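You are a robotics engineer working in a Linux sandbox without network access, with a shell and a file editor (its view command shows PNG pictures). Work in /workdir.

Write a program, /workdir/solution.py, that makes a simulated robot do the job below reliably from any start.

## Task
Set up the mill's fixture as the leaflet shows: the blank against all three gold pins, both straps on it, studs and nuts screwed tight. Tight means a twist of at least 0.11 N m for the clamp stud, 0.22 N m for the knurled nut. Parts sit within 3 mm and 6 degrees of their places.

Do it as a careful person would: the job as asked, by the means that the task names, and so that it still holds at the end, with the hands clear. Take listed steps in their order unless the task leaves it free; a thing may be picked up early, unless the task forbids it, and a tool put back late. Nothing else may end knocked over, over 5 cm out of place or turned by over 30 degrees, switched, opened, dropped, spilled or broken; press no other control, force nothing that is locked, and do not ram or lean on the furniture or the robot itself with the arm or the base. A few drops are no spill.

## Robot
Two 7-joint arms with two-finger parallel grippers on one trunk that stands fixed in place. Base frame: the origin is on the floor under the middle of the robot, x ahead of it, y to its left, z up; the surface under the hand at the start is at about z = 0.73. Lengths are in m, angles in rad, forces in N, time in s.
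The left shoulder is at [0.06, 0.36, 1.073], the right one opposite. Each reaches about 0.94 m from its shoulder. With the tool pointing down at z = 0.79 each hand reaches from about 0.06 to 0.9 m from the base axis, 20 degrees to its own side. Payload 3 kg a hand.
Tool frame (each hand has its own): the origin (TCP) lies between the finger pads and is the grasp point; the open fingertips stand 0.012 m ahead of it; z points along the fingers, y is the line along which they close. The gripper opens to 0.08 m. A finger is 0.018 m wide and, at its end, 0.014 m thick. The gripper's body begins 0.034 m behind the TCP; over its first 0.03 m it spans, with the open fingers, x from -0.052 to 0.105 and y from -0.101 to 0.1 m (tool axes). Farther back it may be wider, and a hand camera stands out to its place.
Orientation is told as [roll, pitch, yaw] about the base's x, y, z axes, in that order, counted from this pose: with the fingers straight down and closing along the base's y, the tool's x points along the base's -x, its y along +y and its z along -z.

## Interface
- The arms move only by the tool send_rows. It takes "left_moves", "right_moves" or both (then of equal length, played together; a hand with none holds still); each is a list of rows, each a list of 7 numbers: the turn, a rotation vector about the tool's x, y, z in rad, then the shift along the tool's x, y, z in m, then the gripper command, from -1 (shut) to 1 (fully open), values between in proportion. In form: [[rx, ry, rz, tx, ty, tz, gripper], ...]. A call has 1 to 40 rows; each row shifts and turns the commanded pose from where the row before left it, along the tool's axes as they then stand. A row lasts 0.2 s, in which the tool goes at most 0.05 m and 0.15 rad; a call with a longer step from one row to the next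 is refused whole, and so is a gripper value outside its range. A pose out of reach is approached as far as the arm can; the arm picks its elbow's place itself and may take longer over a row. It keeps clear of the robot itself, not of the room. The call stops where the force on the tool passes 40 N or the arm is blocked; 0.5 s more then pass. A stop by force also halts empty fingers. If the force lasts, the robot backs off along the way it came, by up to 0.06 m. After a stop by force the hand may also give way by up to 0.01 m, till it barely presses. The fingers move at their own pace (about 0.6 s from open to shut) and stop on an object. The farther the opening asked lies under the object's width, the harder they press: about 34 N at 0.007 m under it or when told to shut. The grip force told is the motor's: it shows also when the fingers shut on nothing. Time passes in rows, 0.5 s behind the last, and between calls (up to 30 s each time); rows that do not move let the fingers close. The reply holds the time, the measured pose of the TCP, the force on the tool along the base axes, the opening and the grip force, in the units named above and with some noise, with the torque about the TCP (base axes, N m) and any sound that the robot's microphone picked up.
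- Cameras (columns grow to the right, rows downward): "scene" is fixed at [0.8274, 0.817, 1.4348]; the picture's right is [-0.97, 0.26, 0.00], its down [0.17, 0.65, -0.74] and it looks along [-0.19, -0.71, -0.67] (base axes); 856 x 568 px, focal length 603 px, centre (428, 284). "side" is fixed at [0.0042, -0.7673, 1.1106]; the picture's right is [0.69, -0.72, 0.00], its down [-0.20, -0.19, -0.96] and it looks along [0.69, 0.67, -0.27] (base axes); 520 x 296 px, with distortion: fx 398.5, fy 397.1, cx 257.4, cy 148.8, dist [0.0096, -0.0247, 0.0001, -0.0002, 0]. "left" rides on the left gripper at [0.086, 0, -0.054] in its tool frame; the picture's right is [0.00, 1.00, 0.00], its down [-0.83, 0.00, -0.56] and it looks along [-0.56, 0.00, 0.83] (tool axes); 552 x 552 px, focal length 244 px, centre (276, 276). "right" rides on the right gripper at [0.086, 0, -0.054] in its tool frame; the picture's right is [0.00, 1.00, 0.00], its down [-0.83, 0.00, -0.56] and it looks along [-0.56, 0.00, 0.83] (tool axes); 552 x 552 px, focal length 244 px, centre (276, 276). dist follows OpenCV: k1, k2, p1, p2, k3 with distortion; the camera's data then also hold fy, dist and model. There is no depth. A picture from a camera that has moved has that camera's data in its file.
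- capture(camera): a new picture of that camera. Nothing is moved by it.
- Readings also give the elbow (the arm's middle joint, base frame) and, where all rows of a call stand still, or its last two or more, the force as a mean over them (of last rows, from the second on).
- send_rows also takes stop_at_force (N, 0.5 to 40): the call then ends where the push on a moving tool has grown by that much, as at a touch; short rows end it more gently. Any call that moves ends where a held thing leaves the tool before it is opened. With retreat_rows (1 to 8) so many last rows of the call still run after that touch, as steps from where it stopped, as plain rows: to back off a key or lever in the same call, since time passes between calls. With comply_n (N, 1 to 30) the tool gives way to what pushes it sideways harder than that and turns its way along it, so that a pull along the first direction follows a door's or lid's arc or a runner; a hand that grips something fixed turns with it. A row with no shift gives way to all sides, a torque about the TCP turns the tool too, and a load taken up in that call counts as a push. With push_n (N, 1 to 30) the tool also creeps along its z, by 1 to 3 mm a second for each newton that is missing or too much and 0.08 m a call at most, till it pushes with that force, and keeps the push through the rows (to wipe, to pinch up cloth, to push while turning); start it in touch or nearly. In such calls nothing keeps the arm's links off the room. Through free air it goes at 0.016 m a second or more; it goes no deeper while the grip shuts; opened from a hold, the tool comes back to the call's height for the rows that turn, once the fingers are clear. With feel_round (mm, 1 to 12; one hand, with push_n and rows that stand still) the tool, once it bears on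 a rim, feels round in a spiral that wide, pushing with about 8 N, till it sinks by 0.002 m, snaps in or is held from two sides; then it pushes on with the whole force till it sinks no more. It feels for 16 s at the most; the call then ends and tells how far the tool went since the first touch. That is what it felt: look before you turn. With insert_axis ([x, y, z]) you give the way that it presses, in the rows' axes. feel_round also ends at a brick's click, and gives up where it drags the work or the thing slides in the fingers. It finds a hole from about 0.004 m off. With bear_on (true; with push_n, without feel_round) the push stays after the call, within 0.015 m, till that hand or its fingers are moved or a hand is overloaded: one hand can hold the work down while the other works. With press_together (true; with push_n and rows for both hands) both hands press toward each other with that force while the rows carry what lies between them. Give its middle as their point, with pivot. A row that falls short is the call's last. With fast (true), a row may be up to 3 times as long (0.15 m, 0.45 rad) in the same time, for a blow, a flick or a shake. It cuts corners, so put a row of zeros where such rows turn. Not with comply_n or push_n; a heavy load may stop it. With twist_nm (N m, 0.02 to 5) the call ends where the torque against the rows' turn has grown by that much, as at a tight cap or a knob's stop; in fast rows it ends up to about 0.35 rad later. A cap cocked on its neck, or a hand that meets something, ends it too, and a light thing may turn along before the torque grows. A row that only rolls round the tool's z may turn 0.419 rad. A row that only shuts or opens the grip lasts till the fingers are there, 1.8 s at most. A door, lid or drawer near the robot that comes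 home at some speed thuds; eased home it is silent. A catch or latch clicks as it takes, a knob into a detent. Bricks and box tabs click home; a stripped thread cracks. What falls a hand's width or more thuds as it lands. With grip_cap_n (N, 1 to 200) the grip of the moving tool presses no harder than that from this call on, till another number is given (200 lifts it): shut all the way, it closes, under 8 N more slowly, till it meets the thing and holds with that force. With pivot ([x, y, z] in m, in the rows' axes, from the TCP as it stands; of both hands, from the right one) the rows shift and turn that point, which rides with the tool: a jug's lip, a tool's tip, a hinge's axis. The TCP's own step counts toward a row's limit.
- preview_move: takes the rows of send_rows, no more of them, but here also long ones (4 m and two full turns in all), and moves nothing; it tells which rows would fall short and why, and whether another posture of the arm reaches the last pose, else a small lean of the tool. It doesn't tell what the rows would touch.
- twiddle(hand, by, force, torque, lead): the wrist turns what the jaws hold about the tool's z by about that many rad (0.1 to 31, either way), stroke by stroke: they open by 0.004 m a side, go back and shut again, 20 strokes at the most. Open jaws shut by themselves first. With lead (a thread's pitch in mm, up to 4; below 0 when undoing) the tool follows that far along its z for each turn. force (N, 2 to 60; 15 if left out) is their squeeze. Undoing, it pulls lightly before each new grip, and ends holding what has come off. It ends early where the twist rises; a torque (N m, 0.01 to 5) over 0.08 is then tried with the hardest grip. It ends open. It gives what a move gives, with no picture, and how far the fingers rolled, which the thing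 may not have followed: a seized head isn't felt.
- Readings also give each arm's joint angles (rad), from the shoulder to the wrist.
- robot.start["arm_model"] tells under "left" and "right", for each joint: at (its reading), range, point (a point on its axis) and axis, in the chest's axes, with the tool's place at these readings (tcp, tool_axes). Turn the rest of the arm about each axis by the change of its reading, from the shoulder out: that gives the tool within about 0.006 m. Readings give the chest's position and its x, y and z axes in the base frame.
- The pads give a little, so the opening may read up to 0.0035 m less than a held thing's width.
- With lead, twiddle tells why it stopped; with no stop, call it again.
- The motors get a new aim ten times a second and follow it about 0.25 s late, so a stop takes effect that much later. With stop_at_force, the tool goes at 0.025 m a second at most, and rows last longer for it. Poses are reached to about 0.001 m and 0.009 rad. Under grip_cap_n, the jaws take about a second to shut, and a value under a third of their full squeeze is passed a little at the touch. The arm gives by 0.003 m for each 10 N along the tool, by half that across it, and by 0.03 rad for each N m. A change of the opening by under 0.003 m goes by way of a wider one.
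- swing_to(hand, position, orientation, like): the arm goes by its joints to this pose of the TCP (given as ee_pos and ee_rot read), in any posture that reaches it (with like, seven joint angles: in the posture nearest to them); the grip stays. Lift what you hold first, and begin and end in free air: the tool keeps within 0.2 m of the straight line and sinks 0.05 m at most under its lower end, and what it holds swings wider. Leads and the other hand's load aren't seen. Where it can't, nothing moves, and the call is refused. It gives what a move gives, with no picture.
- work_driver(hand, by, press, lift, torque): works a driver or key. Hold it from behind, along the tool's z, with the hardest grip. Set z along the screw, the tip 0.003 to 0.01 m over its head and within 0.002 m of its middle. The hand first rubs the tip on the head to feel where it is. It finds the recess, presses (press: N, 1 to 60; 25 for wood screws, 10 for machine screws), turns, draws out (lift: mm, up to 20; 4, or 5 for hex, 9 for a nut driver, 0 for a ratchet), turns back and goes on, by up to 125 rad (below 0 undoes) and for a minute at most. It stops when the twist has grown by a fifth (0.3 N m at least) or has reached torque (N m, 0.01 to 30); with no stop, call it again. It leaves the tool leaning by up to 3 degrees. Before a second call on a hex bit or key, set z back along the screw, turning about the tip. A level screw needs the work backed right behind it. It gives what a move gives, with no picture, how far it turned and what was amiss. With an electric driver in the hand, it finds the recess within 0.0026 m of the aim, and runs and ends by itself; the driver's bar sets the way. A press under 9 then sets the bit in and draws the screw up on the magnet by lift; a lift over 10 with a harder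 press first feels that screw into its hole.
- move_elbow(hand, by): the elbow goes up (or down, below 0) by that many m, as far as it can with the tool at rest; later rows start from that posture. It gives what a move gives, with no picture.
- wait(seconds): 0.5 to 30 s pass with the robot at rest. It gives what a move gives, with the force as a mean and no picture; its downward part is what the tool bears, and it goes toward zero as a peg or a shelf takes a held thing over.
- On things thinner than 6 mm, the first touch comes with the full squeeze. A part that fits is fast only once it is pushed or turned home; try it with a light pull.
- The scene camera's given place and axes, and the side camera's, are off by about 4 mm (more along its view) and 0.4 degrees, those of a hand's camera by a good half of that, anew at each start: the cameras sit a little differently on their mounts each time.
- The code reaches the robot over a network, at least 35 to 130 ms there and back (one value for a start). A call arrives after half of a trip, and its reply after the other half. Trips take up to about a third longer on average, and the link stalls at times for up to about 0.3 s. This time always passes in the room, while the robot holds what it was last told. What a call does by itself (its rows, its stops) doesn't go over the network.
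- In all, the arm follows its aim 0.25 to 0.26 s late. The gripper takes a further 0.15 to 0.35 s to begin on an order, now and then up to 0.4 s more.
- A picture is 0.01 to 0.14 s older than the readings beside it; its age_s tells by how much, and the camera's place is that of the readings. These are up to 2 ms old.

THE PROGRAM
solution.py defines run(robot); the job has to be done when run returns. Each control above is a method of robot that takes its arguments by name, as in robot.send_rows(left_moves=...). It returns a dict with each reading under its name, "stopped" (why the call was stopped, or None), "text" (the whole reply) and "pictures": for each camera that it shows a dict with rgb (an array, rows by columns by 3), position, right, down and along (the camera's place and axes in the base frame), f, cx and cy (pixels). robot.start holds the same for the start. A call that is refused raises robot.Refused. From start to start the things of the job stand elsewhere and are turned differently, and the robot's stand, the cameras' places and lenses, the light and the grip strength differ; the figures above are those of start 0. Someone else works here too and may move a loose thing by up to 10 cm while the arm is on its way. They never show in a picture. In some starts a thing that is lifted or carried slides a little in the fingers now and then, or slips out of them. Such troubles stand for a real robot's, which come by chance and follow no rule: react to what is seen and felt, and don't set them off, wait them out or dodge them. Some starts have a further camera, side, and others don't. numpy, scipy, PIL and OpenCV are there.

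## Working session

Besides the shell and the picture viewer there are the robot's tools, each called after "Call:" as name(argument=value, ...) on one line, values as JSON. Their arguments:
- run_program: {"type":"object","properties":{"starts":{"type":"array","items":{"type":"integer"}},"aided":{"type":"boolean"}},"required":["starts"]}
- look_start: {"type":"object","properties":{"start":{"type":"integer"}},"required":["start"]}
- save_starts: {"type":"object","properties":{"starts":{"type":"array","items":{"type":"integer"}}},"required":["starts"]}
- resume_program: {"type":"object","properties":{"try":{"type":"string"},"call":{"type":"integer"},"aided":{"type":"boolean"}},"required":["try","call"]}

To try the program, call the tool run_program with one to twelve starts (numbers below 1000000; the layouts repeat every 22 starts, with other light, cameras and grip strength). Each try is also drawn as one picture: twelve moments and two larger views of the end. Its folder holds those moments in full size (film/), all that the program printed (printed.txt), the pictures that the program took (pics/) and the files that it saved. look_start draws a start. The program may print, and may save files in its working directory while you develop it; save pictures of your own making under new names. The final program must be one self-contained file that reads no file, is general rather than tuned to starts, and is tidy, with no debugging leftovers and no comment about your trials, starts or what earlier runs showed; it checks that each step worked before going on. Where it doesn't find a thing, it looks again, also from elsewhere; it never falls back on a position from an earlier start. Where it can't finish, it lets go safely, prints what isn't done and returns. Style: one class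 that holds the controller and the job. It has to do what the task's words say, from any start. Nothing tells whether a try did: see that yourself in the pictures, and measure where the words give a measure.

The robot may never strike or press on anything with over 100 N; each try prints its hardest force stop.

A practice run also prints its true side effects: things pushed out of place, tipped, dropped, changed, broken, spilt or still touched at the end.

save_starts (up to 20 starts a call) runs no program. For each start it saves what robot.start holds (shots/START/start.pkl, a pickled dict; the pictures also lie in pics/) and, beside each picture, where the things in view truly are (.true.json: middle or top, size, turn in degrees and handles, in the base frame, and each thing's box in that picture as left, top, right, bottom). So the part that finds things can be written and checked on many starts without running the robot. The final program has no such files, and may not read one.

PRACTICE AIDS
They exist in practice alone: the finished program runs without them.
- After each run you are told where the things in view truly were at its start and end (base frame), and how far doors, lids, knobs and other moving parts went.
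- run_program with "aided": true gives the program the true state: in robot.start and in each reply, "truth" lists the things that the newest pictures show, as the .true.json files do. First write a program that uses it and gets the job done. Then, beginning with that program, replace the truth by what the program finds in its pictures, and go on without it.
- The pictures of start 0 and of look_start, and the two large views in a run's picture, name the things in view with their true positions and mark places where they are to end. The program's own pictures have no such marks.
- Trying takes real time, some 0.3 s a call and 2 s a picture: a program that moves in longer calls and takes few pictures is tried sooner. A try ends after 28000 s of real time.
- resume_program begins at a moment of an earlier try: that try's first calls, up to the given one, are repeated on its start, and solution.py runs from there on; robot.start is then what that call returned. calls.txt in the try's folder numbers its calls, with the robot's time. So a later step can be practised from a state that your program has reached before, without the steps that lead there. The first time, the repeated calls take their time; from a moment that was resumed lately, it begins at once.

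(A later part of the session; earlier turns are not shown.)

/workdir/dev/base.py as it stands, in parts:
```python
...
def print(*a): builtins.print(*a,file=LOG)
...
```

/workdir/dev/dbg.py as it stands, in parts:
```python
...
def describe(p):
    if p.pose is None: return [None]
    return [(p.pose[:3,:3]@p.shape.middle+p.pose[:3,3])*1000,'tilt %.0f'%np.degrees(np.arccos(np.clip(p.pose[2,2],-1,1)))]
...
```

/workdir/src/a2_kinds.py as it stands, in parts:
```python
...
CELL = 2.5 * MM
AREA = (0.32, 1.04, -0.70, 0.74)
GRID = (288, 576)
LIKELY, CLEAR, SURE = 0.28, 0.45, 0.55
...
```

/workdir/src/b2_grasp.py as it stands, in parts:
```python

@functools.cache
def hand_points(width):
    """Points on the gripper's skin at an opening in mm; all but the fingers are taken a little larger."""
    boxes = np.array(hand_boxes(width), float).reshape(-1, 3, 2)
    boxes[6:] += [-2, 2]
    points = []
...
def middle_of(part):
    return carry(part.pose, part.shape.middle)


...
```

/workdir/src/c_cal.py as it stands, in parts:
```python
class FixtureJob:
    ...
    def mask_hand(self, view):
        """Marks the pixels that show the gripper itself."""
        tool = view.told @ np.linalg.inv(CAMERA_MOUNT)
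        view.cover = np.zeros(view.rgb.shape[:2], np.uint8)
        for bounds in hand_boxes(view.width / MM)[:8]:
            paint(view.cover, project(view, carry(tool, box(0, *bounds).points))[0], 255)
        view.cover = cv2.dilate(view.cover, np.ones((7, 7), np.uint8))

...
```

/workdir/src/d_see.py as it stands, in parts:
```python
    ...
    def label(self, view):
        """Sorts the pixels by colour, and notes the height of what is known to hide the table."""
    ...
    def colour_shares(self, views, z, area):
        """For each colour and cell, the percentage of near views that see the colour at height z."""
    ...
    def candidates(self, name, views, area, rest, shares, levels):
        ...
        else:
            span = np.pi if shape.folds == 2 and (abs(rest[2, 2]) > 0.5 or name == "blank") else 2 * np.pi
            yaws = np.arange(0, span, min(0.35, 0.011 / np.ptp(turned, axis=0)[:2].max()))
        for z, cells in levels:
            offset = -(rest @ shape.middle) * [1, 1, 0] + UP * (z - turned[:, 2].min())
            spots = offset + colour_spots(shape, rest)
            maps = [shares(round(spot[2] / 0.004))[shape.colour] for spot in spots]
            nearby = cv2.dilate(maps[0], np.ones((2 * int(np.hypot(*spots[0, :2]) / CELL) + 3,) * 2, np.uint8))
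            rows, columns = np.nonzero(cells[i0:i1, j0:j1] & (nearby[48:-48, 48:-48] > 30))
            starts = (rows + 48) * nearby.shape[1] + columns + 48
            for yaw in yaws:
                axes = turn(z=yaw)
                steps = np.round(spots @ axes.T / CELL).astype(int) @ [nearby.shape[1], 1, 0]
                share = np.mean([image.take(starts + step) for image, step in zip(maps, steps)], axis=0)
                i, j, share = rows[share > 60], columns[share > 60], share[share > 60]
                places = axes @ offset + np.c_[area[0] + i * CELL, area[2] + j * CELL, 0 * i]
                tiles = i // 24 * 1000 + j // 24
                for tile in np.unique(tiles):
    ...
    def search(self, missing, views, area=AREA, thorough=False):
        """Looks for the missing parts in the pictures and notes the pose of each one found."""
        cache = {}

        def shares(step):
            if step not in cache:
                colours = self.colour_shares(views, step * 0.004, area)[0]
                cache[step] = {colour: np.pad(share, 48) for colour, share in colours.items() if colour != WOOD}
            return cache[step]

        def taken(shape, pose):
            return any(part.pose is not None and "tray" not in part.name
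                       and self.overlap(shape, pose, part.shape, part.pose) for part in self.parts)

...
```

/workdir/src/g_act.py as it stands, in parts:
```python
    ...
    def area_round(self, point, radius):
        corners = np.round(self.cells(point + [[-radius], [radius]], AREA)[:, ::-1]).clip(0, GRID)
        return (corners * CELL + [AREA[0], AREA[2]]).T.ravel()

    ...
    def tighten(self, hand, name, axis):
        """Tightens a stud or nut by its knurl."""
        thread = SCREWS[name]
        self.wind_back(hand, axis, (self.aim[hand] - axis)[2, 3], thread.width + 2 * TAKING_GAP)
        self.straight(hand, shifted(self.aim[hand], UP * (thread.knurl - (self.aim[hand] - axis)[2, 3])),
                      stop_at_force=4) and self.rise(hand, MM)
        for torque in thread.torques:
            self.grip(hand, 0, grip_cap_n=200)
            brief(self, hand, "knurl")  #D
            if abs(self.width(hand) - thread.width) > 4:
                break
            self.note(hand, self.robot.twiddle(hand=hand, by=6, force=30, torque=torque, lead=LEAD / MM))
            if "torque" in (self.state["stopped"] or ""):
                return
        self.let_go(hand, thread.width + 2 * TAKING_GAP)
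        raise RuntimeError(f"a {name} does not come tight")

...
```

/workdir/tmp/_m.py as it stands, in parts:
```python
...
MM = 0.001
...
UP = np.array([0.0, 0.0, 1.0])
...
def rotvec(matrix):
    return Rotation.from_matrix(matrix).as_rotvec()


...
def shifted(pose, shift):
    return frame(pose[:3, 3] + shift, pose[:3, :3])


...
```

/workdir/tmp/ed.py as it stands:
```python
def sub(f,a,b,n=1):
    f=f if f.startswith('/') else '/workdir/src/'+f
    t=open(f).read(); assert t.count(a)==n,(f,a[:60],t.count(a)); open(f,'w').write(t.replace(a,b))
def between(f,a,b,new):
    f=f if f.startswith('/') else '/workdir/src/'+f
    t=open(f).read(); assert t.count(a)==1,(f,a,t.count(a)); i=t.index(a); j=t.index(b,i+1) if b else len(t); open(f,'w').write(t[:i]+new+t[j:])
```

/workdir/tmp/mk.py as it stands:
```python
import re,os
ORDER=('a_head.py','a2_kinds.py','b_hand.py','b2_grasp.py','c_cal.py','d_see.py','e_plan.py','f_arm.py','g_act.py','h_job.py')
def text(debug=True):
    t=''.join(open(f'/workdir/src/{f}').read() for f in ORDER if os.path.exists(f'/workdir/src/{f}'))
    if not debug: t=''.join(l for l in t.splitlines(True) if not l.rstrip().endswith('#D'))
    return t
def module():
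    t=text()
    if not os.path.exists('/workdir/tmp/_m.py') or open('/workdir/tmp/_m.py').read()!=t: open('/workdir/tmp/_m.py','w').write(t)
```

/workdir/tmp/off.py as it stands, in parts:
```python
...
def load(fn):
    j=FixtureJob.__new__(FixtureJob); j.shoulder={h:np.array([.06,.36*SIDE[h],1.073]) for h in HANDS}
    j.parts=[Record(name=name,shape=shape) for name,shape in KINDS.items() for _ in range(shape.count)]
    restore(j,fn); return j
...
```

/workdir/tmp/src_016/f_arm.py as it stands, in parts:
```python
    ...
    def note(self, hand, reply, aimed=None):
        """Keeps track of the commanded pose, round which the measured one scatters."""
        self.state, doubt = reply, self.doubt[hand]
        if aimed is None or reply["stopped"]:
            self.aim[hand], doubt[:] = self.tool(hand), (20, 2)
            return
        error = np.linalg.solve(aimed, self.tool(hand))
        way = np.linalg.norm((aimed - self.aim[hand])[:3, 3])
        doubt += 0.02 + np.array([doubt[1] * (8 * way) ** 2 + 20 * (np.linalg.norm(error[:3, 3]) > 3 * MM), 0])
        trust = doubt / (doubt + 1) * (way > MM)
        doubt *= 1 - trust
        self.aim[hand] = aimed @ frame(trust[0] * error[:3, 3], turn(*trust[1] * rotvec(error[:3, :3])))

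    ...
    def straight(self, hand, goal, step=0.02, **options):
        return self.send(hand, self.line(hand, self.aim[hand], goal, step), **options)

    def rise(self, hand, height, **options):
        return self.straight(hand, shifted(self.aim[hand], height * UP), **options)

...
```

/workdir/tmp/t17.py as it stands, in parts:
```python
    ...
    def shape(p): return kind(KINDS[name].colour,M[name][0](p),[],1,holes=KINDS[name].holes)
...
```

```bash
cd /workdir && sed -n 22,45p runs/018_start9/log.txt | cut -c1-420; sed -n 275,290p runs/018_start9/calls.txt; sed -n 275,290p runs/016_start9/calls.txt; ls runs/018_start9 | head -30; diff tmp/src_016/d_see.py src/d_see.py
```

```text
 281  573.0     0    1 washer [ 679.98 -289.31  753.32] tilt 0 0.68
 281  573.0     0    1 MOVE blank left final risk 1.96 grasp 0.45 50 [ 1.82  0.   28.67] tilts [10. 10.] from [ 529.86 -211.76  730.82] to [615.81 -19.13 804.82] shift [0. 0. 0.]
 282  576.4     3    1   travel left [ 528.04 -211.82  814.49] level 0.850 14 err [-121.44  693.52  343.71] [  16.83   25.22 -135.96] [-1.51  1.72  2.42  2.25 -1.12  2.41 -3.64]
 283  583.2     9    1   travel left [ 400.    500.   1050.82] level 0.831 31 err [38.4  33.3  20.08] [  14.17   21.7  -115.09] [-2.12  0.99  2.08  2.39 -1.    1.62 -0.78]
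 284  584.8    10    1   travel right [ 529.44 -199.62  843.44] level 0.828 17 err [-269.14 -207.68  167.46] [ -0.1    0.02 -50.25] [ 0.63 -1.65 -0.81  3.04 -0.82  1.72 -0.55]
 286  588.6    15    1   travel right [ 541.45 -208.11  843.44] level 0.828 15 err [  43.45 -141.09    8.26] [ -0.55   0.46 -42.95] [ 2.   -0.74 -1.99  2.23 -0.99  0.84  0.8 ]
 288  592.3    20    1   travel right [ 536.49 -221.95  843.44] level 0.828 15 err [47.41  4.05 -0.84] [ -0.39   0.16 -37.05] [ 2.58 -0.53 -2.33  2.21 -0.65  0.66  2.08]
 289  592.3    21    2 search blank []
 289  592.3    21    2 inspect blank [ 529.86 -211.76  744.82] 0.04 -> 0 None strays []
 290  598.1    28    2   travel right [ 531.1  -247.38  942.52] level 0.853 25 err [-3.   16.68 -0.82] [  0.     0.   -31.85] [ 1.88 -0.73 -1.57  2.36 -0.9   1.01 -0.39]
 292  601.8    34    2   travel right [ 495.88 -222.48  942.52] level 0.828 15 err [3.02 9.88 0.28] [  0.13   0.43 -27.05] [ 1.79 -0.45 -1.48  2.46 -0.62  0.83  0.74]
 294  605.6    40    2   travel right [ 510.45 -181.89  942.52] level 0.828 15 err [ 6.15 -3.11  0.78] [  0.09   0.27 -23.55] [ 2.07 -0.13 -1.71  2.41 -0.2   0.72  1.74]
 295  605.6    44    4 search blank [0.82]
 295  605.6    44    4 inspect blank [ 529.86 -211.76  744.82] 0.16 -> 0.82 [ 529.82 -212.19  744.82] tilt 0 strays []
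 296  613.8    53    5   travel right [ 529.41 -200.05  843.44] level 0.839 25 err [-2.31 -3.35  1.66] [  0.05   0.7  -20.47] [ 2.18 -0.79 -1.91  2.33 -1.09  0.86 -0.36]
 298  617.5    59    5   travel right [ 541.41 -208.54  843.44] level 0.828 15 err [-1.21 -2.26 -2.64] [ -0.3    0.45 -17.17] [ 2.31 -0.63 -2.07  2.32 -0.91  0.72  0.79]
 300  621.2    64    5   travel right [ 536.44 -222.38  843.44] level 0.828 15 err [-2.64  0.78  0.26] [ -0.06   0.54 -15.27] [ 2.45 -0.45 -2.23  2.38 -0.67  0.59  1.9 ]
 301  621.2    66    5 search blank []
 301  621.2    66    5 inspect blank [ 529.82 -212.19  744.82] 0.04 -> 0 None strays []
 302  624.0    68    5   travel right [ 550.   -100.    980.82] level 0.873 10 err [14.8  -3.2  -0.12] [ -0.19   0.1  -13.36] [ 2.4  -0.48 -1.9   2.09 -0.31  0.93  1.69]
 304  626.9    73    5   travel right [ 550.   -320.    980.82] level 0.898 11 err [-24.8    4.6   -0.42] [ -0.33   0.13 -11.54] [ 1.49 -0.44 -1.41  2.37 -0.31  0.96  1.32]
 306  629.8    76    5   travel right [ 550.   -540.    980.82] level 0.984 11 err [-21.7   -2.6    1.08] [-0.37  0.34 -9.5 ] [ 1.33 -0.55 -1.64  2.18 -0.47  1.13  0.96]
 308  632.7    80    5   travel right [ 745.   -540.    980.82] level 0.984 11 err [ -0.5  -18.6   -1.32] [ 0.16  0.12 -9.  ] [ 2.17 -0.87 -2.14  1.41 -0.74  1.27  1.07]
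 310  635.6    84    5   travel right [ 745.   -320.    980.82] level 0.828 11 err [16.3   0.    0.28] [ 0.16  0.12 -7.4 ] [ 2.46 -0.85 -2.11  1.46 -0.74  1.25  1.41]
275 567.6 s capture
276 568.4 s send_rows
277 569.2 s send_rows
278 570.7 s send_rows
279 571.8 s send_rows
280 573.0 s send_rows
281 573.0 s capture
282 576.4 s send_rows
283 583.2 s send_rows
284 584.8 s send_rows
285 584.9 s capture
286 588.6 s send_rows
287 588.6 s capture
288 592.3 s send_rows
289 592.4 s capture
290 598.1 s send_rows
275 656.2 s capture
276 657.0 s send_rows
277 657.8 s send_rows
278 659.3 s send_rows
279 660.9 s send_rows
280 662.1 s send_rows
281 662.1 s capture
282 667.6 s send_rows
283 674.6 s send_rows
284 674.6 s capture
285 675.5 s send_rows
286 677.7 s send_rows
287 679.4 s send_rows
288 681.2 s send_rows
289 686.2 s send_rows
290 686.2 s capture
0281_cp.z
0285_survey.pkl
0285_survey.png
0287_survey.pkl
0287_survey.png
0289_survey.pkl
0289_survey.png
0291_survey.pkl
0291_survey.png
0293_survey.pkl
0293_survey.png
0295_survey.pkl
0295_survey.png
0297_survey.pkl
0297_survey.png
0299_survey.pkl
0299_survey.png
0301_survey.pkl
0301_survey.png
0329_survey.pkl
0329_survey.png
0331_survey.pkl
0331_survey.png
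0333_survey.pkl
0333_survey.png
0361_survey.pkl
0361_survey.png
0363_survey.pkl
0363_survey.png
0365_survey.pkl
110c110
<         return far if self.edge_match(views, shape, far) > self.edge_match(views, shape, near) + 0.08 else near
---
>         return far if self.edge_match(views, shape, far) > self.edge_match(views, shape, near) + 0.2 else near
233c233,234
<             if what == "wide tray" and rest is UPRIGHT and name in ("stud", "pin", "button", "post", "ball"):
---
>             holed = what == "wide tray" or what == "plate" and thorough
>             if holed and rest is UPRIGHT and name in ("stud", "pin", "button", "post", "ball"):
```

```bash
cd /workdir && grep -h -E "inspect|search blank" runs/016_start*/log.txt | cut -c1-160; cat tmp/off.py; cat tmp/ed.py; cat tmp/build.py
```

```text
  51   89.0   123    7 search blank [0.68, 0.33]
 232  544.8   742   21 inspect post [657.31  44.58 757.17] 0.04 -> 0.60 [657.95  43.54 757.17] tilt 0
 299  662.0   905   24 search blank []
 299  662.0   905   24 inspect blank [ 498.74 -305.88  744.17] 0.04 -> 0 None
 305  675.5   923   26 search blank [0.8]
 305  675.5   923   26 inspect blank [ 498.74 -305.88  744.17] 0.16 -> 0.80 [ 434.44 -276.84  744.17] tilt 0
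 311  690.8   939   27 search blank [0.8]
 311  690.8   939   27 inspect blank [ 434.44 -276.84  744.17] 0.04 -> 0.80 [ 434.22 -276.75  744.17] tilt 0
 397  845.8  1185   29 inspect nut [ 630.15 -366.91  742.44] 0.04 -> 0.76 [ 630.69 -367.55  742.37] tilt 11
  51   89.6   120    7 search blank [0.78]
 164  378.6   513   21 inspect button [498.4  329.6  760.87] 0.04 -> 0 None
 170  391.9   530   22 inspect button [498.4  329.6  760.87] 0.16 -> 0.61 [480.73 400.68 739.87] tilt 90
 176  405.8   546   22 inspect button [480.73 400.68 739.87] 0.04 -> 0.60 [480.56 400.64 739.87] tilt 90
  51   88.0   125    8 search blank [0.78, 0.34, 0.29]
import sys,pickle,cv2,numpy as np,zlib,glob,time; sys.path.insert(0,'/workdir/tmp')
import mk; mk.module()
from _m import *
def load(fn):
    j=FixtureJob.__new__(FixtureJob); j.shoulder={h:np.array([.06,.36*SIDE[h],1.073]) for h in HANDS}
    j.parts=[Record(name=name,shape=shape) for name,shape in KINDS.items() for _ in range(shape.count)]
    restore(j,fn); return j
def tilt(T): return np.degrees(np.arccos(-T[2,2]))
def show(pl):
    return None if pl is None else f"{pl.part.name}{'' if pl.goal.final else '>RELAY'}:{pl.hand[0]} {pl.risk:.1f}/{pl.grasp.risk:.1f} w{pl.grasp.width} t{tilt(pl.source@pl.grasp.pose):.0f}/{tilt(pl.target@pl.grasp.pose):.0f}"
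def mapimg(j,without=None,c=None,r=.15,size=560):
    m=j.height_maps(without)[...,0]; im=cv2.applyColorMap(np.clip((m-j.table)/.12*255,0,255).astype(np.uint8),cv2.COLORMAP_TURBO)
    if without is not None and without.pose is not None:
        for b in without.shape.pieces: paint(im,2*j.cells(carry(without.pose,b.points),AREA),(255,255,255))
    if c is not None:
        u=2*j.cells(np.array(c),AREA); k=int(2*r/CELL); im=cv2.resize(cv2.getRectSubPix(im,(2*k,2*k),tuple(map(float,u))),(size,size),interpolation=cv2.INTER_NEAREST)
    return np.ascontiguousarray(im[::-1,::-1])
def sub(f,a,b,n=1):
    f=f if f.startswith('/') else '/workdir/src/'+f
    t=open(f).read(); assert t.count(a)==n,(f,a[:60],t.count(a)); open(f,'w').write(t.replace(a,b))
def between(f,a,b,new):
    f=f if f.startswith('/') else '/workdir/src/'+f
    t=open(f).read(); assert t.count(a)==1,(f,a,t.count(a)); i=t.index(a); j=t.index(b,i+1) if b else len(t); open(f,'w').write(t[:i]+new+t[j:])
import sys; sys.path.insert(0,'/workdir/tmp'); import mk
a=sys.argv[1] if len(sys.argv)>1 else ''
t=mk.text(a!='final')
if a and a!='final': t+=open(f'/workdir/dev/{a}.py').read()
open('/workdir/solution.py','w').write(t); compile(t,'s','exec'); print(len(t.splitlines()),'lines')
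```

```bash
cd /workdir && export OMP_NUM_THREADS=1 OPENBLAS_NUM_THREADS=1 && cat > tmp/p1.py <<'E'
import sys; sys.path.insert(0,'/workdir/tmp')
from ed import *
between('d_see.py','        cache = {}\n','        def taken(','''        @functools.cache
        def shares(step):
            return self.colour_shares(views, step * 0.004, area + BORDER * CELL * np.array([-1, 1, -1, 1]))[0]

''')
sub('d_see.py','''(nearby[48:-48, 48:-48] > 30))
            starts = (rows + 48) * nearby.shape[1] + columns + 48''','''(nearby[BORDER:-BORDER, BORDER:-BORDER] > 30))
            starts = (rows + BORDER) * nearby.shape[1] + columns + BORDER''')
sub('a2_kinds.py','GRID = (288, 576)','GRID, BORDER = (288, 576), 40')
sub('f_arm.py','''        doubt += 0.02 + np.array([doubt[1] * (8 * way) ** 2 + 20 * (np.linalg.norm(error[:3, 3]) > 3 * MM), 0])
''','''        strayed = np.linalg.norm([error[:3, 3], rotvec(error[:3, :3])], axis=1) > (3 * MM, 0.05)
        doubt += 0.02 + np.array([doubt[1] * (8 * way) ** 2, 0]) + 20 * strayed
''')
sub('g_act.py','''        self.straight(hand, shifted(self.aim[hand], UP * (thread.knurl - (self.aim[hand] - axis)[2, 3])),
                      stop_at_force=4) and self.rise(hand, MM)
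''','''        if self.rise(hand, thread.knurl - (self.aim[hand] - axis)[2, 3], stop_at_force=4):
            self.rise(hand, MM)
''')
E
python tmp/p1.py && python tmp/build.py && cat > tmp/t16.py <<'E'
from off import *
j=load('/workdir/runs/018_start9/0281_cp.z')
def lv(fn):
    d=pickle.load(open(fn,'rb')); v=Record(**d['view']); v.rgb=np.ascontiguousarray(cv2.imread(fn[:-3]+'png')[:,:,::-1]); j.mask_hand(v); j.label(v); return v
vs=[lv('/workdir/runs/018_start9/%04d_survey.pkl'%n) for n in (297,299,301)]
p=[p for p in j.parts if p.name=='blank'][0]; c=middle_of(p); p.pose=None
t=time.time(); j.search([p],vs,j.area_round(c,.035),True); print(p.score,describe(p),time.time()-t)
E
cd tmp && python t16.py; ls; free -m
```

```text
1598 lines
0.8068329840459946 [array([ 529.98, -212.35,  744.82]), 'tilt 0'] 0.5188984870910645
L
_m.py
a.png
b.png
ba.py
ba2.py
build.py
cal.pkl
col.pkl
ds.py
ed.py
found0.pkl
found1.pkl
found10.pkl
found11.pkl
found12.pkl
found13.pkl
found14.pkl
found15.pkl
found16.pkl
found17.pkl
found18.pkl
found19.pkl
found2.pkl
found20.pkl
found21.pkl
found3.pkl
found4.pkl
found5.pkl
found6.pkl
found7.pkl
found8.pkl
found9.pkl
g.py
m1.py
maps0.pkl
maps1.pkl
maps10.pkl
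maps11.pkl
maps12.pkl
maps13.pkl
maps14.pkl
maps15.pkl
maps16.pkl
maps17.pkl
maps18.pkl
maps19.pkl
maps2.pkl
maps20.pkl
maps21.pkl
maps3.pkl
maps4.pkl
maps5.pkl
maps6.pkl
maps7.pkl
maps8.pkl
maps9.pkl
mk.py
o1.txt
o2.txt
off.py
p1.py
sc0.png
sc1.png
sc2.png
sc3.png
sc4.png
sc5.png
src_016
t1.py
t10.py
t11.py
t12.py
t13.py
t14.py
t15.py
t16.py
t17.py
t2.py
t3.py
t4.py
t5.py
t6.py
t7.py
t8.py
t9.py
v.py
               total        used        free      shared  buff/cache   available
Mem:            3987         380        3522          13         306        3606
Swap:              0           0           0
```

Call:
run_program(starts=[9,18,1,0,2,3])

```text
start 9: the program ran to its end; ended at 1060 s after 523 calls; force stops 0; side effects: none; picture: runs/019_start9/film.png
truly, at the start (base frame, m): rest button middle [0.463, 0.316, 0.743], turned 40.0 degrees; locating pin middle [0.617, 0.469, 0.752], turned 140.0 degrees; rest button middle [0.447, 0.148, 0.743], turned 80.0 degrees; locating pin middle [0.58, 0.304, 0.76], turned -90.0 degrees; rest button middle [0.488, 0.368, 0.743], turned 109.0 degrees; locating pin middle [0.58, 0.256, 0.76], turned -90.0 degrees; datum ball middle [0.72, 0.042, 0.755], turned -162.0 degrees; setting block middle [0.743, -0.258, 0.746], turned 130.0 degrees; flat blank middle [0.53, -0.212, 0.744], turned 2.0 degrees; heel post middle [0.446, 0.401, 0.757], turned -16.0 degrees; toe strap middle [0.59, -0.313, 0.737], turned -23.0 degrees; thick washer middle [0.68, -0.243, 0.752], turned -90.0 degrees; heel post middle [0.844, 0.332, 0.757], turned 8.0 degrees; toe strap middle [0.501, -0.465, 0.737], turned -129.0 degrees; thick washer middle [0.68, -0.289, 0.752], turned -90.0 degrees; clamp stud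 middle [0.632, 0.352, 0.782], turned -90.0 degrees
truly, at the end (base frame, m): rest button middle [0.629, 0.028, 0.791], turned 21.0 degrees; locating pin middle [0.631, 0.049, 0.8], turned 124.0 degrees; rest button middle [0.615, -0.068, 0.791], turned 51.0 degrees; locating pin middle [0.649, -0.05, 0.8], turned -153.0 degrees; rest button middle [0.601, 0.028, 0.791], turned 14.0 degrees; locating pin middle [0.649, 0.01, 0.8], turned -44.0 degrees; datum ball middle [0.563, 0.055, 0.803], turned -171.0 degrees; setting block middle [0.563, -0.092, 0.796], turned -90.0 degrees; flat blank middle [0.616, -0.019, 0.818], turned 90.0 degrees; heel post middle [0.615, -0.147, 0.805], turned -115.0 degrees; toe strap middle [0.614, 0.072, 0.839], turned 90.0 degrees; thick washer middle [0.615, -0.113, 0.848], turned -95.0 degrees; heel post middle [0.615, 0.107, 0.805], turned -63.0 degrees; toe strap middle [0.616, -0.113, 0.839], turned -90.0 degrees; clamp stud middle [0.615, 0.073, 0.822], turned 25.0 degrees; knurled nut middle [0.615, -0.113, 0.861], turned 79.0 degrees
The fixture is set up.

start 18: the program ran to its end; ended at 1226 s after 594 calls; force stops 3, the hardest at 40 N; side effects: none; picture: runs/019_start18/film.png
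truly, at the start (base frame, m): rest button middle [0.687, 0.278, 0.743], turned 69.0 degrees; locating pin middle [0.58, 0.452, 0.76], turned -90.0 degrees; rest button middle [0.441, 0.309, 0.743], turned 163.0 degrees; locating pin middle [0.58, 0.404, 0.76], turned -90.0 degrees; rest button middle [0.466, 0.383, 0.743], turned 134.0 degrees; locating pin middle [0.509, 0.26, 0.752], turned 9.0 degrees; datum ball middle [0.784, 0.32, 0.755], turned 69.0 degrees; setting block middle [0.616, -0.199, 0.746], turned 48.0 degrees; flat blank middle [0.48, -0.045, 0.744], turned -34.0 degrees; heel post middle [0.431, 0.514, 0.757], turned -46.0 degrees; toe strap middle [0.489, -0.165, 0.737], turned -21.0 degrees; thick washer middle [0.68, -0.143, 0.752], turned -90.0 degrees; heel post middle [0.762, 0.116, 0.757], turned 41.0 degrees; toe strap middle [0.571, -0.37, 0.737], turned -87.0 degrees; thick washer middle [0.68, -0.189, 0.752], turned -90.0 degrees; clamp stud middle [0.632, 0.452, 0.782], turned -90.0 degrees
truly, at the end (base frame, m): rest button middle [0.615, 0.032, 0.791], turned 94.0 degrees; locating pin middle [0.649, 0.11, 0.8], turned -75.0 degrees; rest button middle [0.601, 0.128, 0.791], turned 93.0 degrees; locating pin middle [0.649, 0.05, 0.8], turned -163.0 degrees; rest button middle [0.629, 0.128, 0.791], turned 94.0 degrees; locating pin middle [0.631, 0.149, 0.8], turned 18.0 degrees; datum ball middle [0.563, 0.155, 0.803], turned 51.0 degrees; setting block middle [0.563, 0.008, 0.796], turned 90.0 degrees; flat blank middle [0.616, 0.081, 0.818], turned -90.0 degrees; heel post middle [0.615, -0.047, 0.805], turned -162.0 degrees; toe strap middle [0.614, -0.012, 0.839], turned -91.0 degrees; thick washer middle [0.615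, -0.013, 0.848], turned -85.0 degrees; heel post middle [0.615, 0.207, 0.805], turned -12.0 degrees; toe strap middle [0.616, 0.174, 0.839], turned 90.0 degrees; thick washer middle [0.615, 0.173, 0.848], turned -8.0 degrees; clamp stud middle [0.615, 0.173, 0.822], turned -3.0 degrees
Not finished: a nut cannot be found. Still loose: nut.

start 1: the program ran to its end; ended at 712 s after 354 calls; force stops 2, the hardest at 42 N; side effects: none; picture: runs/019_start1/film.png
truly, at the start (base frame, m): rest button middle [0.615, 0.315, 0.743], turned -68.0 degrees; locating pin middle [0.58, 0.252, 0.76], turned -90.0 degrees; rest button middle [0.439, -0.115, 0.743], turned -96.0 degrees; locating pin middle [0.58, 0.204, 0.76], turned -90.0 degrees; rest button middle [0.678, 0.171, 0.743], turned -81.0 degrees; locating pin middle [0.461, 0.035, 0.752], turned 16.0 degrees; datum ball middle [0.58, 0.376, 0.755], turned -9.0 degrees; setting block middle [0.59, -0.542, 0.746], turned -169.0 degrees; flat blank middle [0.498, -0.305, 0.744], turned 117.0 degrees; heel post middle [0.443, 0.183, 0.757], turned 110.0 degrees; toe strap middle [0.547, -0.419, 0.737], turned 180.0 degrees; thick washer middle [0.68, -0.343, 0.752], turned -90.0 degrees; heel post middle [0.658, 0.044, 0.757], turned 145.0 degrees; toe strap middle [0.473, -0.518, 0.737], turned 55.0 degrees; thick washer middle [0.68, -0.389, 0.752], turned -90.0 degrees; clamp stud middle [0.632, 0.252, 0.782], turned -90.0 degrees
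truly, at the end (base frame, m): rest button middle [0.615, 0.315, 0.743], turned -68.0 degrees; locating pin middle [0.58, 0.252, 0.76], turned -90.0 degrees; rest button middle [0.439, -0.115, 0.743], turned -96.0 degrees; locating pin middle [0.58, 0.204, 0.76], turned -90.0 degrees; rest button middle [0.678, 0.171, 0.743], turned -81.0 degrees; locating pin middle [0.461, 0.035, 0.752], turned 16.0 degrees; datum ball middle [0.58, 0.376, 0.755], turned -9.0 degrees; setting block middle [0.59, -0.542, 0.746], turned -169.0 degrees; flat blank middle [0.498, -0.305, 0.744], turned 117.0 degrees; heel post middle [0.443, 0.183, 0.757], turned 110.0 degrees; toe strap middle [0.547, -0.419, 0.737], turned 180.0 degrees; thick washer middle [0.68, -0.343, 0.752], turned -90.0 degrees; heel post middle [0.658, 0.044, 0.757], turned 145.0 degrees; toe strap middle [0.473, -0.518, 0.737], turned 55.0 degrees; thick washer middle [0.68, -0.389, 0.752], turned -90.0 degrees; clamp stud middle [0.615, -0.213, 0.83], turned 72.0 degrees
Not finished: a stud does not go into its place. Still loose: blank, strap, strap, block, nut, nut, post, post, pin, pin, pin, button, button, button, stud, ball, washer, washer.

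start 0: the program ran to its end; ended at 787 s after 366 calls; force stops 0; side effects: none; picture: runs/019_start0/film.png
truly, at the start (base frame, m): rest button middle [0.514, 0.111, 0.743], turned 119.0 degrees; locating pin middle [0.56, 0.381, 0.738], turned -90.0 degrees; rest button middle [0.641, 0.494, 0.743], turned 75.0 degrees; locating pin middle [0.68, 0.354, 0.76], turned -90.0 degrees; rest button middle [0.78, 0.306, 0.743], turned -44.0 degrees; locating pin middle [0.623, 0.168, 0.752], turned -102.0 degrees; datum ball middle [0.825, 0.377, 0.755], turned -145.0 degrees; setting block middle [0.866, -0.13, 0.746], turned -122.0 degrees; flat blank middle [0.587, -0.131, 0.744], turned -172.0 degrees; heel post middle [0.789, 0.474, 0.757], turned -24.0 degrees; toe strap middle [0.568, -0.32, 0.737], turned -178.0 degrees; thick washer middle [0.78, -0.193, 0.752], turned -90.0 degrees; heel post middle [0.605, -0.049, 0.757], turned 176.0 degrees; toe strap middle [0.614, -0.469, 0.737], turned -129.0 degrees; thick washer middle [0.784, -0.262, 0.744], turned -90.0 degrees; clamp stud middle [0.732, 0.402, 0.782], turned -90.0 degrees
truly, at the end (base frame, m): rest button middle [0.701, 0.078, 0.791], turned 41.0 degrees; locating pin middle [0.748, 0.06, 0.8], turned -12.0 degrees; rest button middle [0.715, -0.018, 0.791], turned 63.0 degrees; locating pin middle [0.731, 0.099, 0.8], turned -86.0 degrees; locating pin middle [0.749, 0.0, 0.8], turned -72.0 degrees; datum ball middle [0.825, 0.377, 0.755], turned -145.0 degrees; setting block middle [0.842, -0.125, 0.741], turned -134.0 degrees; flat blank middle [0.587, -0.131, 0.744], turned -172.0 degrees; heel post middle [0.715, 0.157, 0.805], turned -66.0 degrees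; toe strap middle [0.568, -0.32, 0.737], turned -178.0 degrees; thick washer middle [0.78, -0.193, 0.752], turned -90.0 degrees; heel post middle [0.715, -0.097, 0.805], turned -126.0 degrees; toe strap middle [0.614, -0.469, 0.737], turned -129.0 degrees; thick washer middle [0.784, -0.262, 0.744], turned -90.0 degrees; clamp stud middle [0.715, -0.063, 0.822], turned 14.0 degrees; knurled nut middle [0.847, -0.305, 0.74], turned -37.0 degrees
Not finished: no grip takes a block to its place. Still loose: blank, strap, strap, block, nut, nut, ball, washer, washer.

start 2: the program ran to its end; ended at 1086 s after 524 calls; force stops 0; side effects: none; picture: runs/019_start2/film.png
truly, at the start (base frame, m): rest button middle [0.579, 0.225, 0.743], turned -41.0 degrees; locating pin middle [0.51, 0.34, 0.752], turned -111.0 degrees; rest button middle [0.551, 0.175, 0.743], turned 95.0 degrees; locating pin middle [0.63, 0.404, 0.76], turned -90.0 degrees; rest button middle [0.784, 0.384, 0.743], turned -113.0 degrees; locating pin middle [0.605, 0.27, 0.752], turned 73.0 degrees; datum ball middle [0.64, 0.526, 0.739], turned 179.0 degrees; setting block middle [0.698, -0.409, 0.746], turned -47.0 degrees; flat blank middle [0.517, -0.025, 0.744], turned 132.0 degrees; heel post middle [0.529, 0.477, 0.757], turned 35.0 degrees; toe strap middle [0.511, -0.236, 0.737], turned 3.0 degrees; thick washer middle [0.73, -0.142, 0.752], turned -93.0 degrees; heel post middle [0.717, 0.262, 0.757], turned -40.0 degrees; toe strap middle [0.563, -0.427, 0.737], turned 110.0 degrees; thick washer middle [0.729, -0.188, 0.752], turned -84.0 degrees; clamp stud middle [0.682, 0.452, 0.782], turned -90.0 degrees
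truly, at the end (base frame, m): rest button middle [0.679, 0.128, 0.791], turned -101.0 degrees; locating pin middle [0.51, 0.34, 0.752], turned -111.0 degrees; rest button middle [0.665, 0.032, 0.791], turned 178.0 degrees; locating pin middle [0.63, 0.404, 0.76], turned -90.0 degrees; rest button middle [0.762, 0.36, 0.739], turned -60.0 degrees; locating pin middle [0.605, 0.27, 0.752], turned 73.0 degrees; datum ball middle [0.64, 0.526, 0.739], turned 179.0 degrees; setting block middle [0.698, -0.409, 0.746], turned -47.0 degrees; flat blank middle [0.517, -0.025, 0.744], turned 132.0 degrees; heel post middle [0.529, 0.477, 0.757], turned 35.0 degrees; toe strap middle [0.511, -0.236, 0.737], turned 3.0 degrees; thick washer middle [0.73, -0.142, 0.752], turned -93.0 degrees; heel post middle [0.717, 0.262, 0.757], turned -40.0 degrees; toe strap middle [0.563, -0.427, 0.737], turned 110.0 degrees; thick washer middle [0.729, -0.188, 0.752], turned -84.0 degrees; clamp stud middle [0.665, -0.013, 0.822], turned 26.0 degrees
Not finished: a button does not go into its place. Still loose: blank, strap, strap, block, nut, nut, post, post, pin, pin, pin, button, ball, washer, washer.

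start 3: the program ran to its end; ended at 1073 s after 516 calls; force stops 0; side effects: none; picture: runs/019_start3/film.png
truly, at the start (base frame, m): rest button middle [0.74, 0.384, 0.739], turned -90.0 degrees; locating pin middle [0.509, 0.455, 0.752], turned -115.0 degrees; rest button middle [0.621, 0.191, 0.743], turned -58.0 degrees; locating pin middle [0.63, 0.354, 0.76], turned -90.0 degrees; rest button middle [0.522, 0.146, 0.743], turned -152.0 degrees; locating pin middle [0.63, 0.306, 0.76], turned -90.0 degrees; datum ball middle [0.47, 0.12, 0.755], turned 11.0 degrees; setting block middle [0.891, -0.247, 0.746], turned 157.0 degrees; flat blank middle [0.514, -0.086, 0.744], turned 78.0 degrees; heel post middle [0.737, 0.294, 0.757], turned -154.0 degrees; toe strap middle [0.548, -0.277, 0.737], turned 148.0 degrees; thick washer middle [0.73, -0.193, 0.752], turned -90.0 degrees; heel post middle [0.468, 0.369, 0.757], turned -107.0 degrees; toe strap middle [0.548, -0.398, 0.737], turned -144.0 degrees; thick washer middle [0.732, -0.262, 0.744], turned -89.0 degrees; clamp stud middle [0.682, 0.402, 0.782], turned -90.0 degrees
truly, at the end (base frame, m): rest button middle [0.76, 0.359, 0.739], turned -165.0 degrees; locating pin middle [0.509, 0.455, 0.752], turned -115.0 degrees; rest button middle [0.665, -0.018, 0.791], turned -96.0 degrees; locating pin middle [0.63, 0.354, 0.76], turned -90.0 degrees; rest button middle [0.679, 0.078, 0.791], turned 11.0 degrees; locating pin middle [0.63, 0.306, 0.76], turned -90.0 degrees; datum ball middle [0.47, 0.12, 0.755], turned 11.0 degrees; setting block middle [0.891, -0.247, 0.746], turned 157.0 degrees; flat blank middle [0.514, -0.086, 0.744], turned 78.0 degrees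; heel post middle [0.737, 0.294, 0.757], turned -154.0 degrees; toe strap middle [0.548, -0.277, 0.737], turned 148.0 degrees; thick washer middle [0.73, -0.193, 0.752], turned -90.0 degrees; heel post middle [0.468, 0.369, 0.757], turned -107.0 degrees; toe strap middle [0.548, -0.398, 0.737], turned -144.0 degrees; thick washer middle [0.732, -0.262, 0.744], turned -89.0 degrees; clamp stud middle [0.665, -0.063, 0.822], turned 32.0 degrees
Not finished: a button does not go into its place. Still loose: blank, strap, strap, block, nut, nut, post, post, pin, pin, pin, button, ball, washer, washer.
```

```bash
cd /workdir; W=200 tmp/L 019_start1 "MOVE stud" | head -70
```

```text
51 89.8 MOVE stud left final risk 0.01 grasp 0.01 10 [ 0. 0. 69.] tilts [0. 0.] from [631.66 204.66 740.24] to [614.9 -26.91 780.24] shift [0. 0. 0.]
53 112.6 hover stud score 0.53 moved [ 0.01 0.3 -0. ] 0.30
55 115.9 down [-0.47 1.24 -2.54] [-0.5, 0.1, -0.6]
56 117.1 gripped 8.90 10 [-0.4, -0.5, -0.3] 41.80
57 119.0 lifted 8.90 [-0.2, 0.4, -1.8]
59 124.0 held stud edges 0.37 0.52 shift [-0.08 0.05 0.81] turn 0.94 w 8.90
62 127.4 touch 9.53 [ 0.49 -0.52] [0.8, -3.3, -0.2]
63 135.6 started pos [615.7 -27.5 854.9] q7 -2.97 F [0.9, -4.9, 6.6] T [-0.04, 0.02, -0.03] w 8.9 grip 42.20 None
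69 147.3 stroke 8.3 pos [614.2 -25. 851.4] q7 -3.21 F [1.8, -3.9, 0.2] T [0.09, 0.13, -0.01] w 9.2 grip 19.70 None
74 157.7 stroke 7.0 pos [614.4 -25.3 853.9] q7 -3.22 F [-0.6, -0.9, 1.7] T [0.0, 0.01, 0.01] w 9.1 grip 18.50 None
79 168.2 stroke 5.6 pos [614.8 -26.3 852.7] q7 -3.21 F [0.1, 0.6, -0.1] T [-0.07, -0.01, -0.02] w 9.6 grip 18.80 None
84 178.4 stroke 4.2 pos [614.3 -25.7 851.5] q7 -3.21 F [1.5, -0.4, -0.5] T [0.09, -0.06, 0.0] w 9.4 grip 18.30 None
89 188.6 stroke 2.9 pos [614.5 -25.8 849.5] q7 -3.20 F [-0.1, -0.8, 0.1] T [0.04, -0.05, -0.01] w 9.4 grip 18.40 None
94 198.6 stroke 1.5 pos [614.8 -26.8 849.7] q7 -1.83 F [-0.7, 0.0, -0.1] T [0.02, 0.06, -0.07] w 9.7 grip 18.80 STOP
100 207.8 knurl pos [614.9 -25.8 831. ] q7 1.98 F [1.7, 0.1, -0.8] T [-0.02, -0.01, 0.0] w 18.5 grip 42.10 None
101 207.8 .. twiddle {'hand': 'left', 'by': 6, 'force': 30, 'torque': 0.2, 'lead': 1.5} | fingers rolled: 0.035 strokes: 2 stopped: the twist at the wrist rose to the torque asked for
104 224.5 placed stud 1 edges [0.57 0.48 0.23] off [0.06 0.09 0.33] -0.00
104 224.5 MOVE stud left final risk 0.60 grasp 0.01 10 [ 0. 0. 69.] tilts [0. 0.] from [631.64 252.69 740.24] to [ 615.01 -212.91 780.24] shift [0. 0. 0.]
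106 229.5 hover stud score 0.54 moved [-0.63 0.6 -0. ] 0.87
108 232.9 down [-0.11 -0.49 0.46] [0.0, 0.1, 0.1]
109 233.9 gripped 9.50 10 [0.8, -0.2, -0.9] 41.70
110 235.7 lifted 9.50 [0.6, 0.2, -0.4]
112 241.4 held stud edges 0.47 0.69 shift [-0.26 0.04 0.86] turn 1.35 w 9.50
115 244.7 touch 9.21 [-0.69 -1.89] [-2.4, -1.0, 0.0]
116 252.9 started pos [ 615.7 -213.3 857.3] q7 -3.20 F [-4.6, -1.9, 5.1] T [0.17, -0.1, 0.01] w 9.5 grip 41.80 None
119 255.0 .. send_rows {} | stops so far: 1, the hardest at 40 N stopped in row 3 (left hand): the force on the tool passed its limit at 40 N (the readings are from after the stop); the commanded pose
119 256.2 SET DOWN stud [ 445. -190. 730.24]
120 256.2 .. send_rows {} | stops so far: 2, the hardest at 42 N stopped in row 3 (left hand): the force on the tool passed its limit at 42 N (the readings are from after the stop); the commanded pose
120 257.5 LOST stud
129 281.6 placed stud 3 edges [0.45 0.65 0.66] off [-0.08 -0.03 8.51] 0.00
129 281.6 MOVE stud right final risk 0.01 grasp 0.01 10 [ 0. 0. 69.] tilts [0. 0.] from [ 614.93 -212.94 788.75] to [ 615.01 -212.91 780.24] shift [0. 0. 0.]
131 287.4 hover stud score 0.63 moved [ 0.88 0.22 -0. ] 0.91
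133 290.7 down [-0.31 0.22 -0.05] [0.4, -0.7, 0.0]
134 291.9 gripped 9.40 10 [-0.5, 0.1, -0.5] 42.30
135 291.9 .. send_rows {'stop_at_force': 15} | stops so far: 2, the hardest at 42 N STOP
143 308.3 search stud [0.7]
143 308.3 inspect stud [ 615.81 -212.72 830.75] 0.04 -> 0.70 [ 614.98 -213.53 832.24] tilt 0 strays []
143 308.3 MOVE stud right final risk 0.01 grasp 0.01 10 [ 0. 0. 69.] tilts [0. 0.] from [ 614.98 -213.53 790.24] to [ 615.01 -212.91 780.24] shift [0. 0. 0.]
145 313.7 hover stud score 0.64 moved [ 0.47 0.36 -0. ] 0.59
147 317.1 down [ 1.35 -0.83 -0.54] [-0.3, 0.6, 0.1]
148 318.3 gripped 9.30 10 [-4.3, 2.3, 0.6] 41.90
149 318.3 .. send_rows {'stop_at_force': 15} | stops so far: 2, the hardest at 42 N STOP
157 334.6 search stud [0.69]
157 334.6 inspect stud [ 615.45 -213.17 832.24] 0.04 -> 0.69 [ 615.19 -213.47 832.24] tilt 0 strays []
157 334.6 MOVE stud right final risk 0.01 grasp 0.01 10 [ 0. 0. 69.] tilts [0. 0.] from [ 615.19 -213.47 790.24] to [ 615.01 -212.91 780.24] shift [0. 0. 0.]
159 340.7 hover stud score 0.65 moved [ 0.29 0.4 -0. ] 0.49
161 344.1 down [ 1.21 -0.23 -0.84] [-0.7, 0.0, -0.3]
162 345.3 gripped 9.00 10 [-1.8, 1.1, 0.4] 42.10
163 345.3 .. send_rows {'stop_at_force': 15} | stops so far: 2, the hardest at 42 N STOP
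171 361.0 search stud [0.71]
171 361.0 inspect stud [ 615.49 -213.07 832.24] 0.04 -> 0.71 [ 615.29 -213.52 832.24] tilt 0 strays []
171 361.0 DRAG stud ('right', np.float64(-2.625), 20, array([25., 0., 0.]))
173 367.3 hover stud score 0.65 moved [-0.39 -0.39 -0. ] 0.56
175 370.6 down [1. 0.11 0.56] [0.8, -1.1, 0.8]
176 372.4 gripped 18.80 20 [-1.9, 2.9, 0.4] 9.80
177 372.4 .. send_rows {'stop_at_force': 10} | stops so far: 2, the hardest at 42 N STOP
185 388.2 search stud [0.71]
185 388.2 inspect stud [ 615.79 -211.38 832.44] 0.04 -> 0.71 [ 615.11 -213.37 832.24] tilt 0 strays []
185 388.2 MOVE stud right final risk 0.01 grasp 0.01 10 [ 0. 0. 69.] tilts [0. 0.] from [ 615.11 -213.37 790.24] to [ 615.01 -212.91 780.24] shift [0. 0. 0.]
187 394.1 hover stud score 0.65 moved [ 0.42 0.06 -0. ] 0.42
189 397.5 down [ 0.97 -1.39 0.16] [-0.4, 0.9, 0.3]
190 398.7 gripped 9.20 10 [-5.2, 2.8, 1.1] 41.50
191 398.7 .. send_rows {'stop_at_force': 15} | stops so far: 2, the hardest at 42 N STOP
199 415.1 search stud [0.72]
199 415.1 inspect stud [ 615.53 -213.31 832.24] 0.04 -> 0.72 [ 615.19 -213.51 832.24] tilt 0 strays []
199 415.1 MOVE stud right final risk 0.01 grasp 0.01 10 [ 0. 0. 69.] tilts [0. 0.] from [ 615.19 -213.51 790.24] to [ 615.01 -212.91 780.24] shift [0. 0. 0.]
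201 420.7 hover stud score 0.65 moved [ 0.24 0.08 -0. ] 0.25
203 424.0 down [ 0.28 -0.16 -0.74] [-0.3, 0.2, -0.4]
204 425.0 gripped 9.30 10 [-2.7, 1.8, 0.0] 41.40
205 425.0 .. send_rows {'stop_at_force': 15} | stops so far: 2, the hardest at 42 N STOP
```

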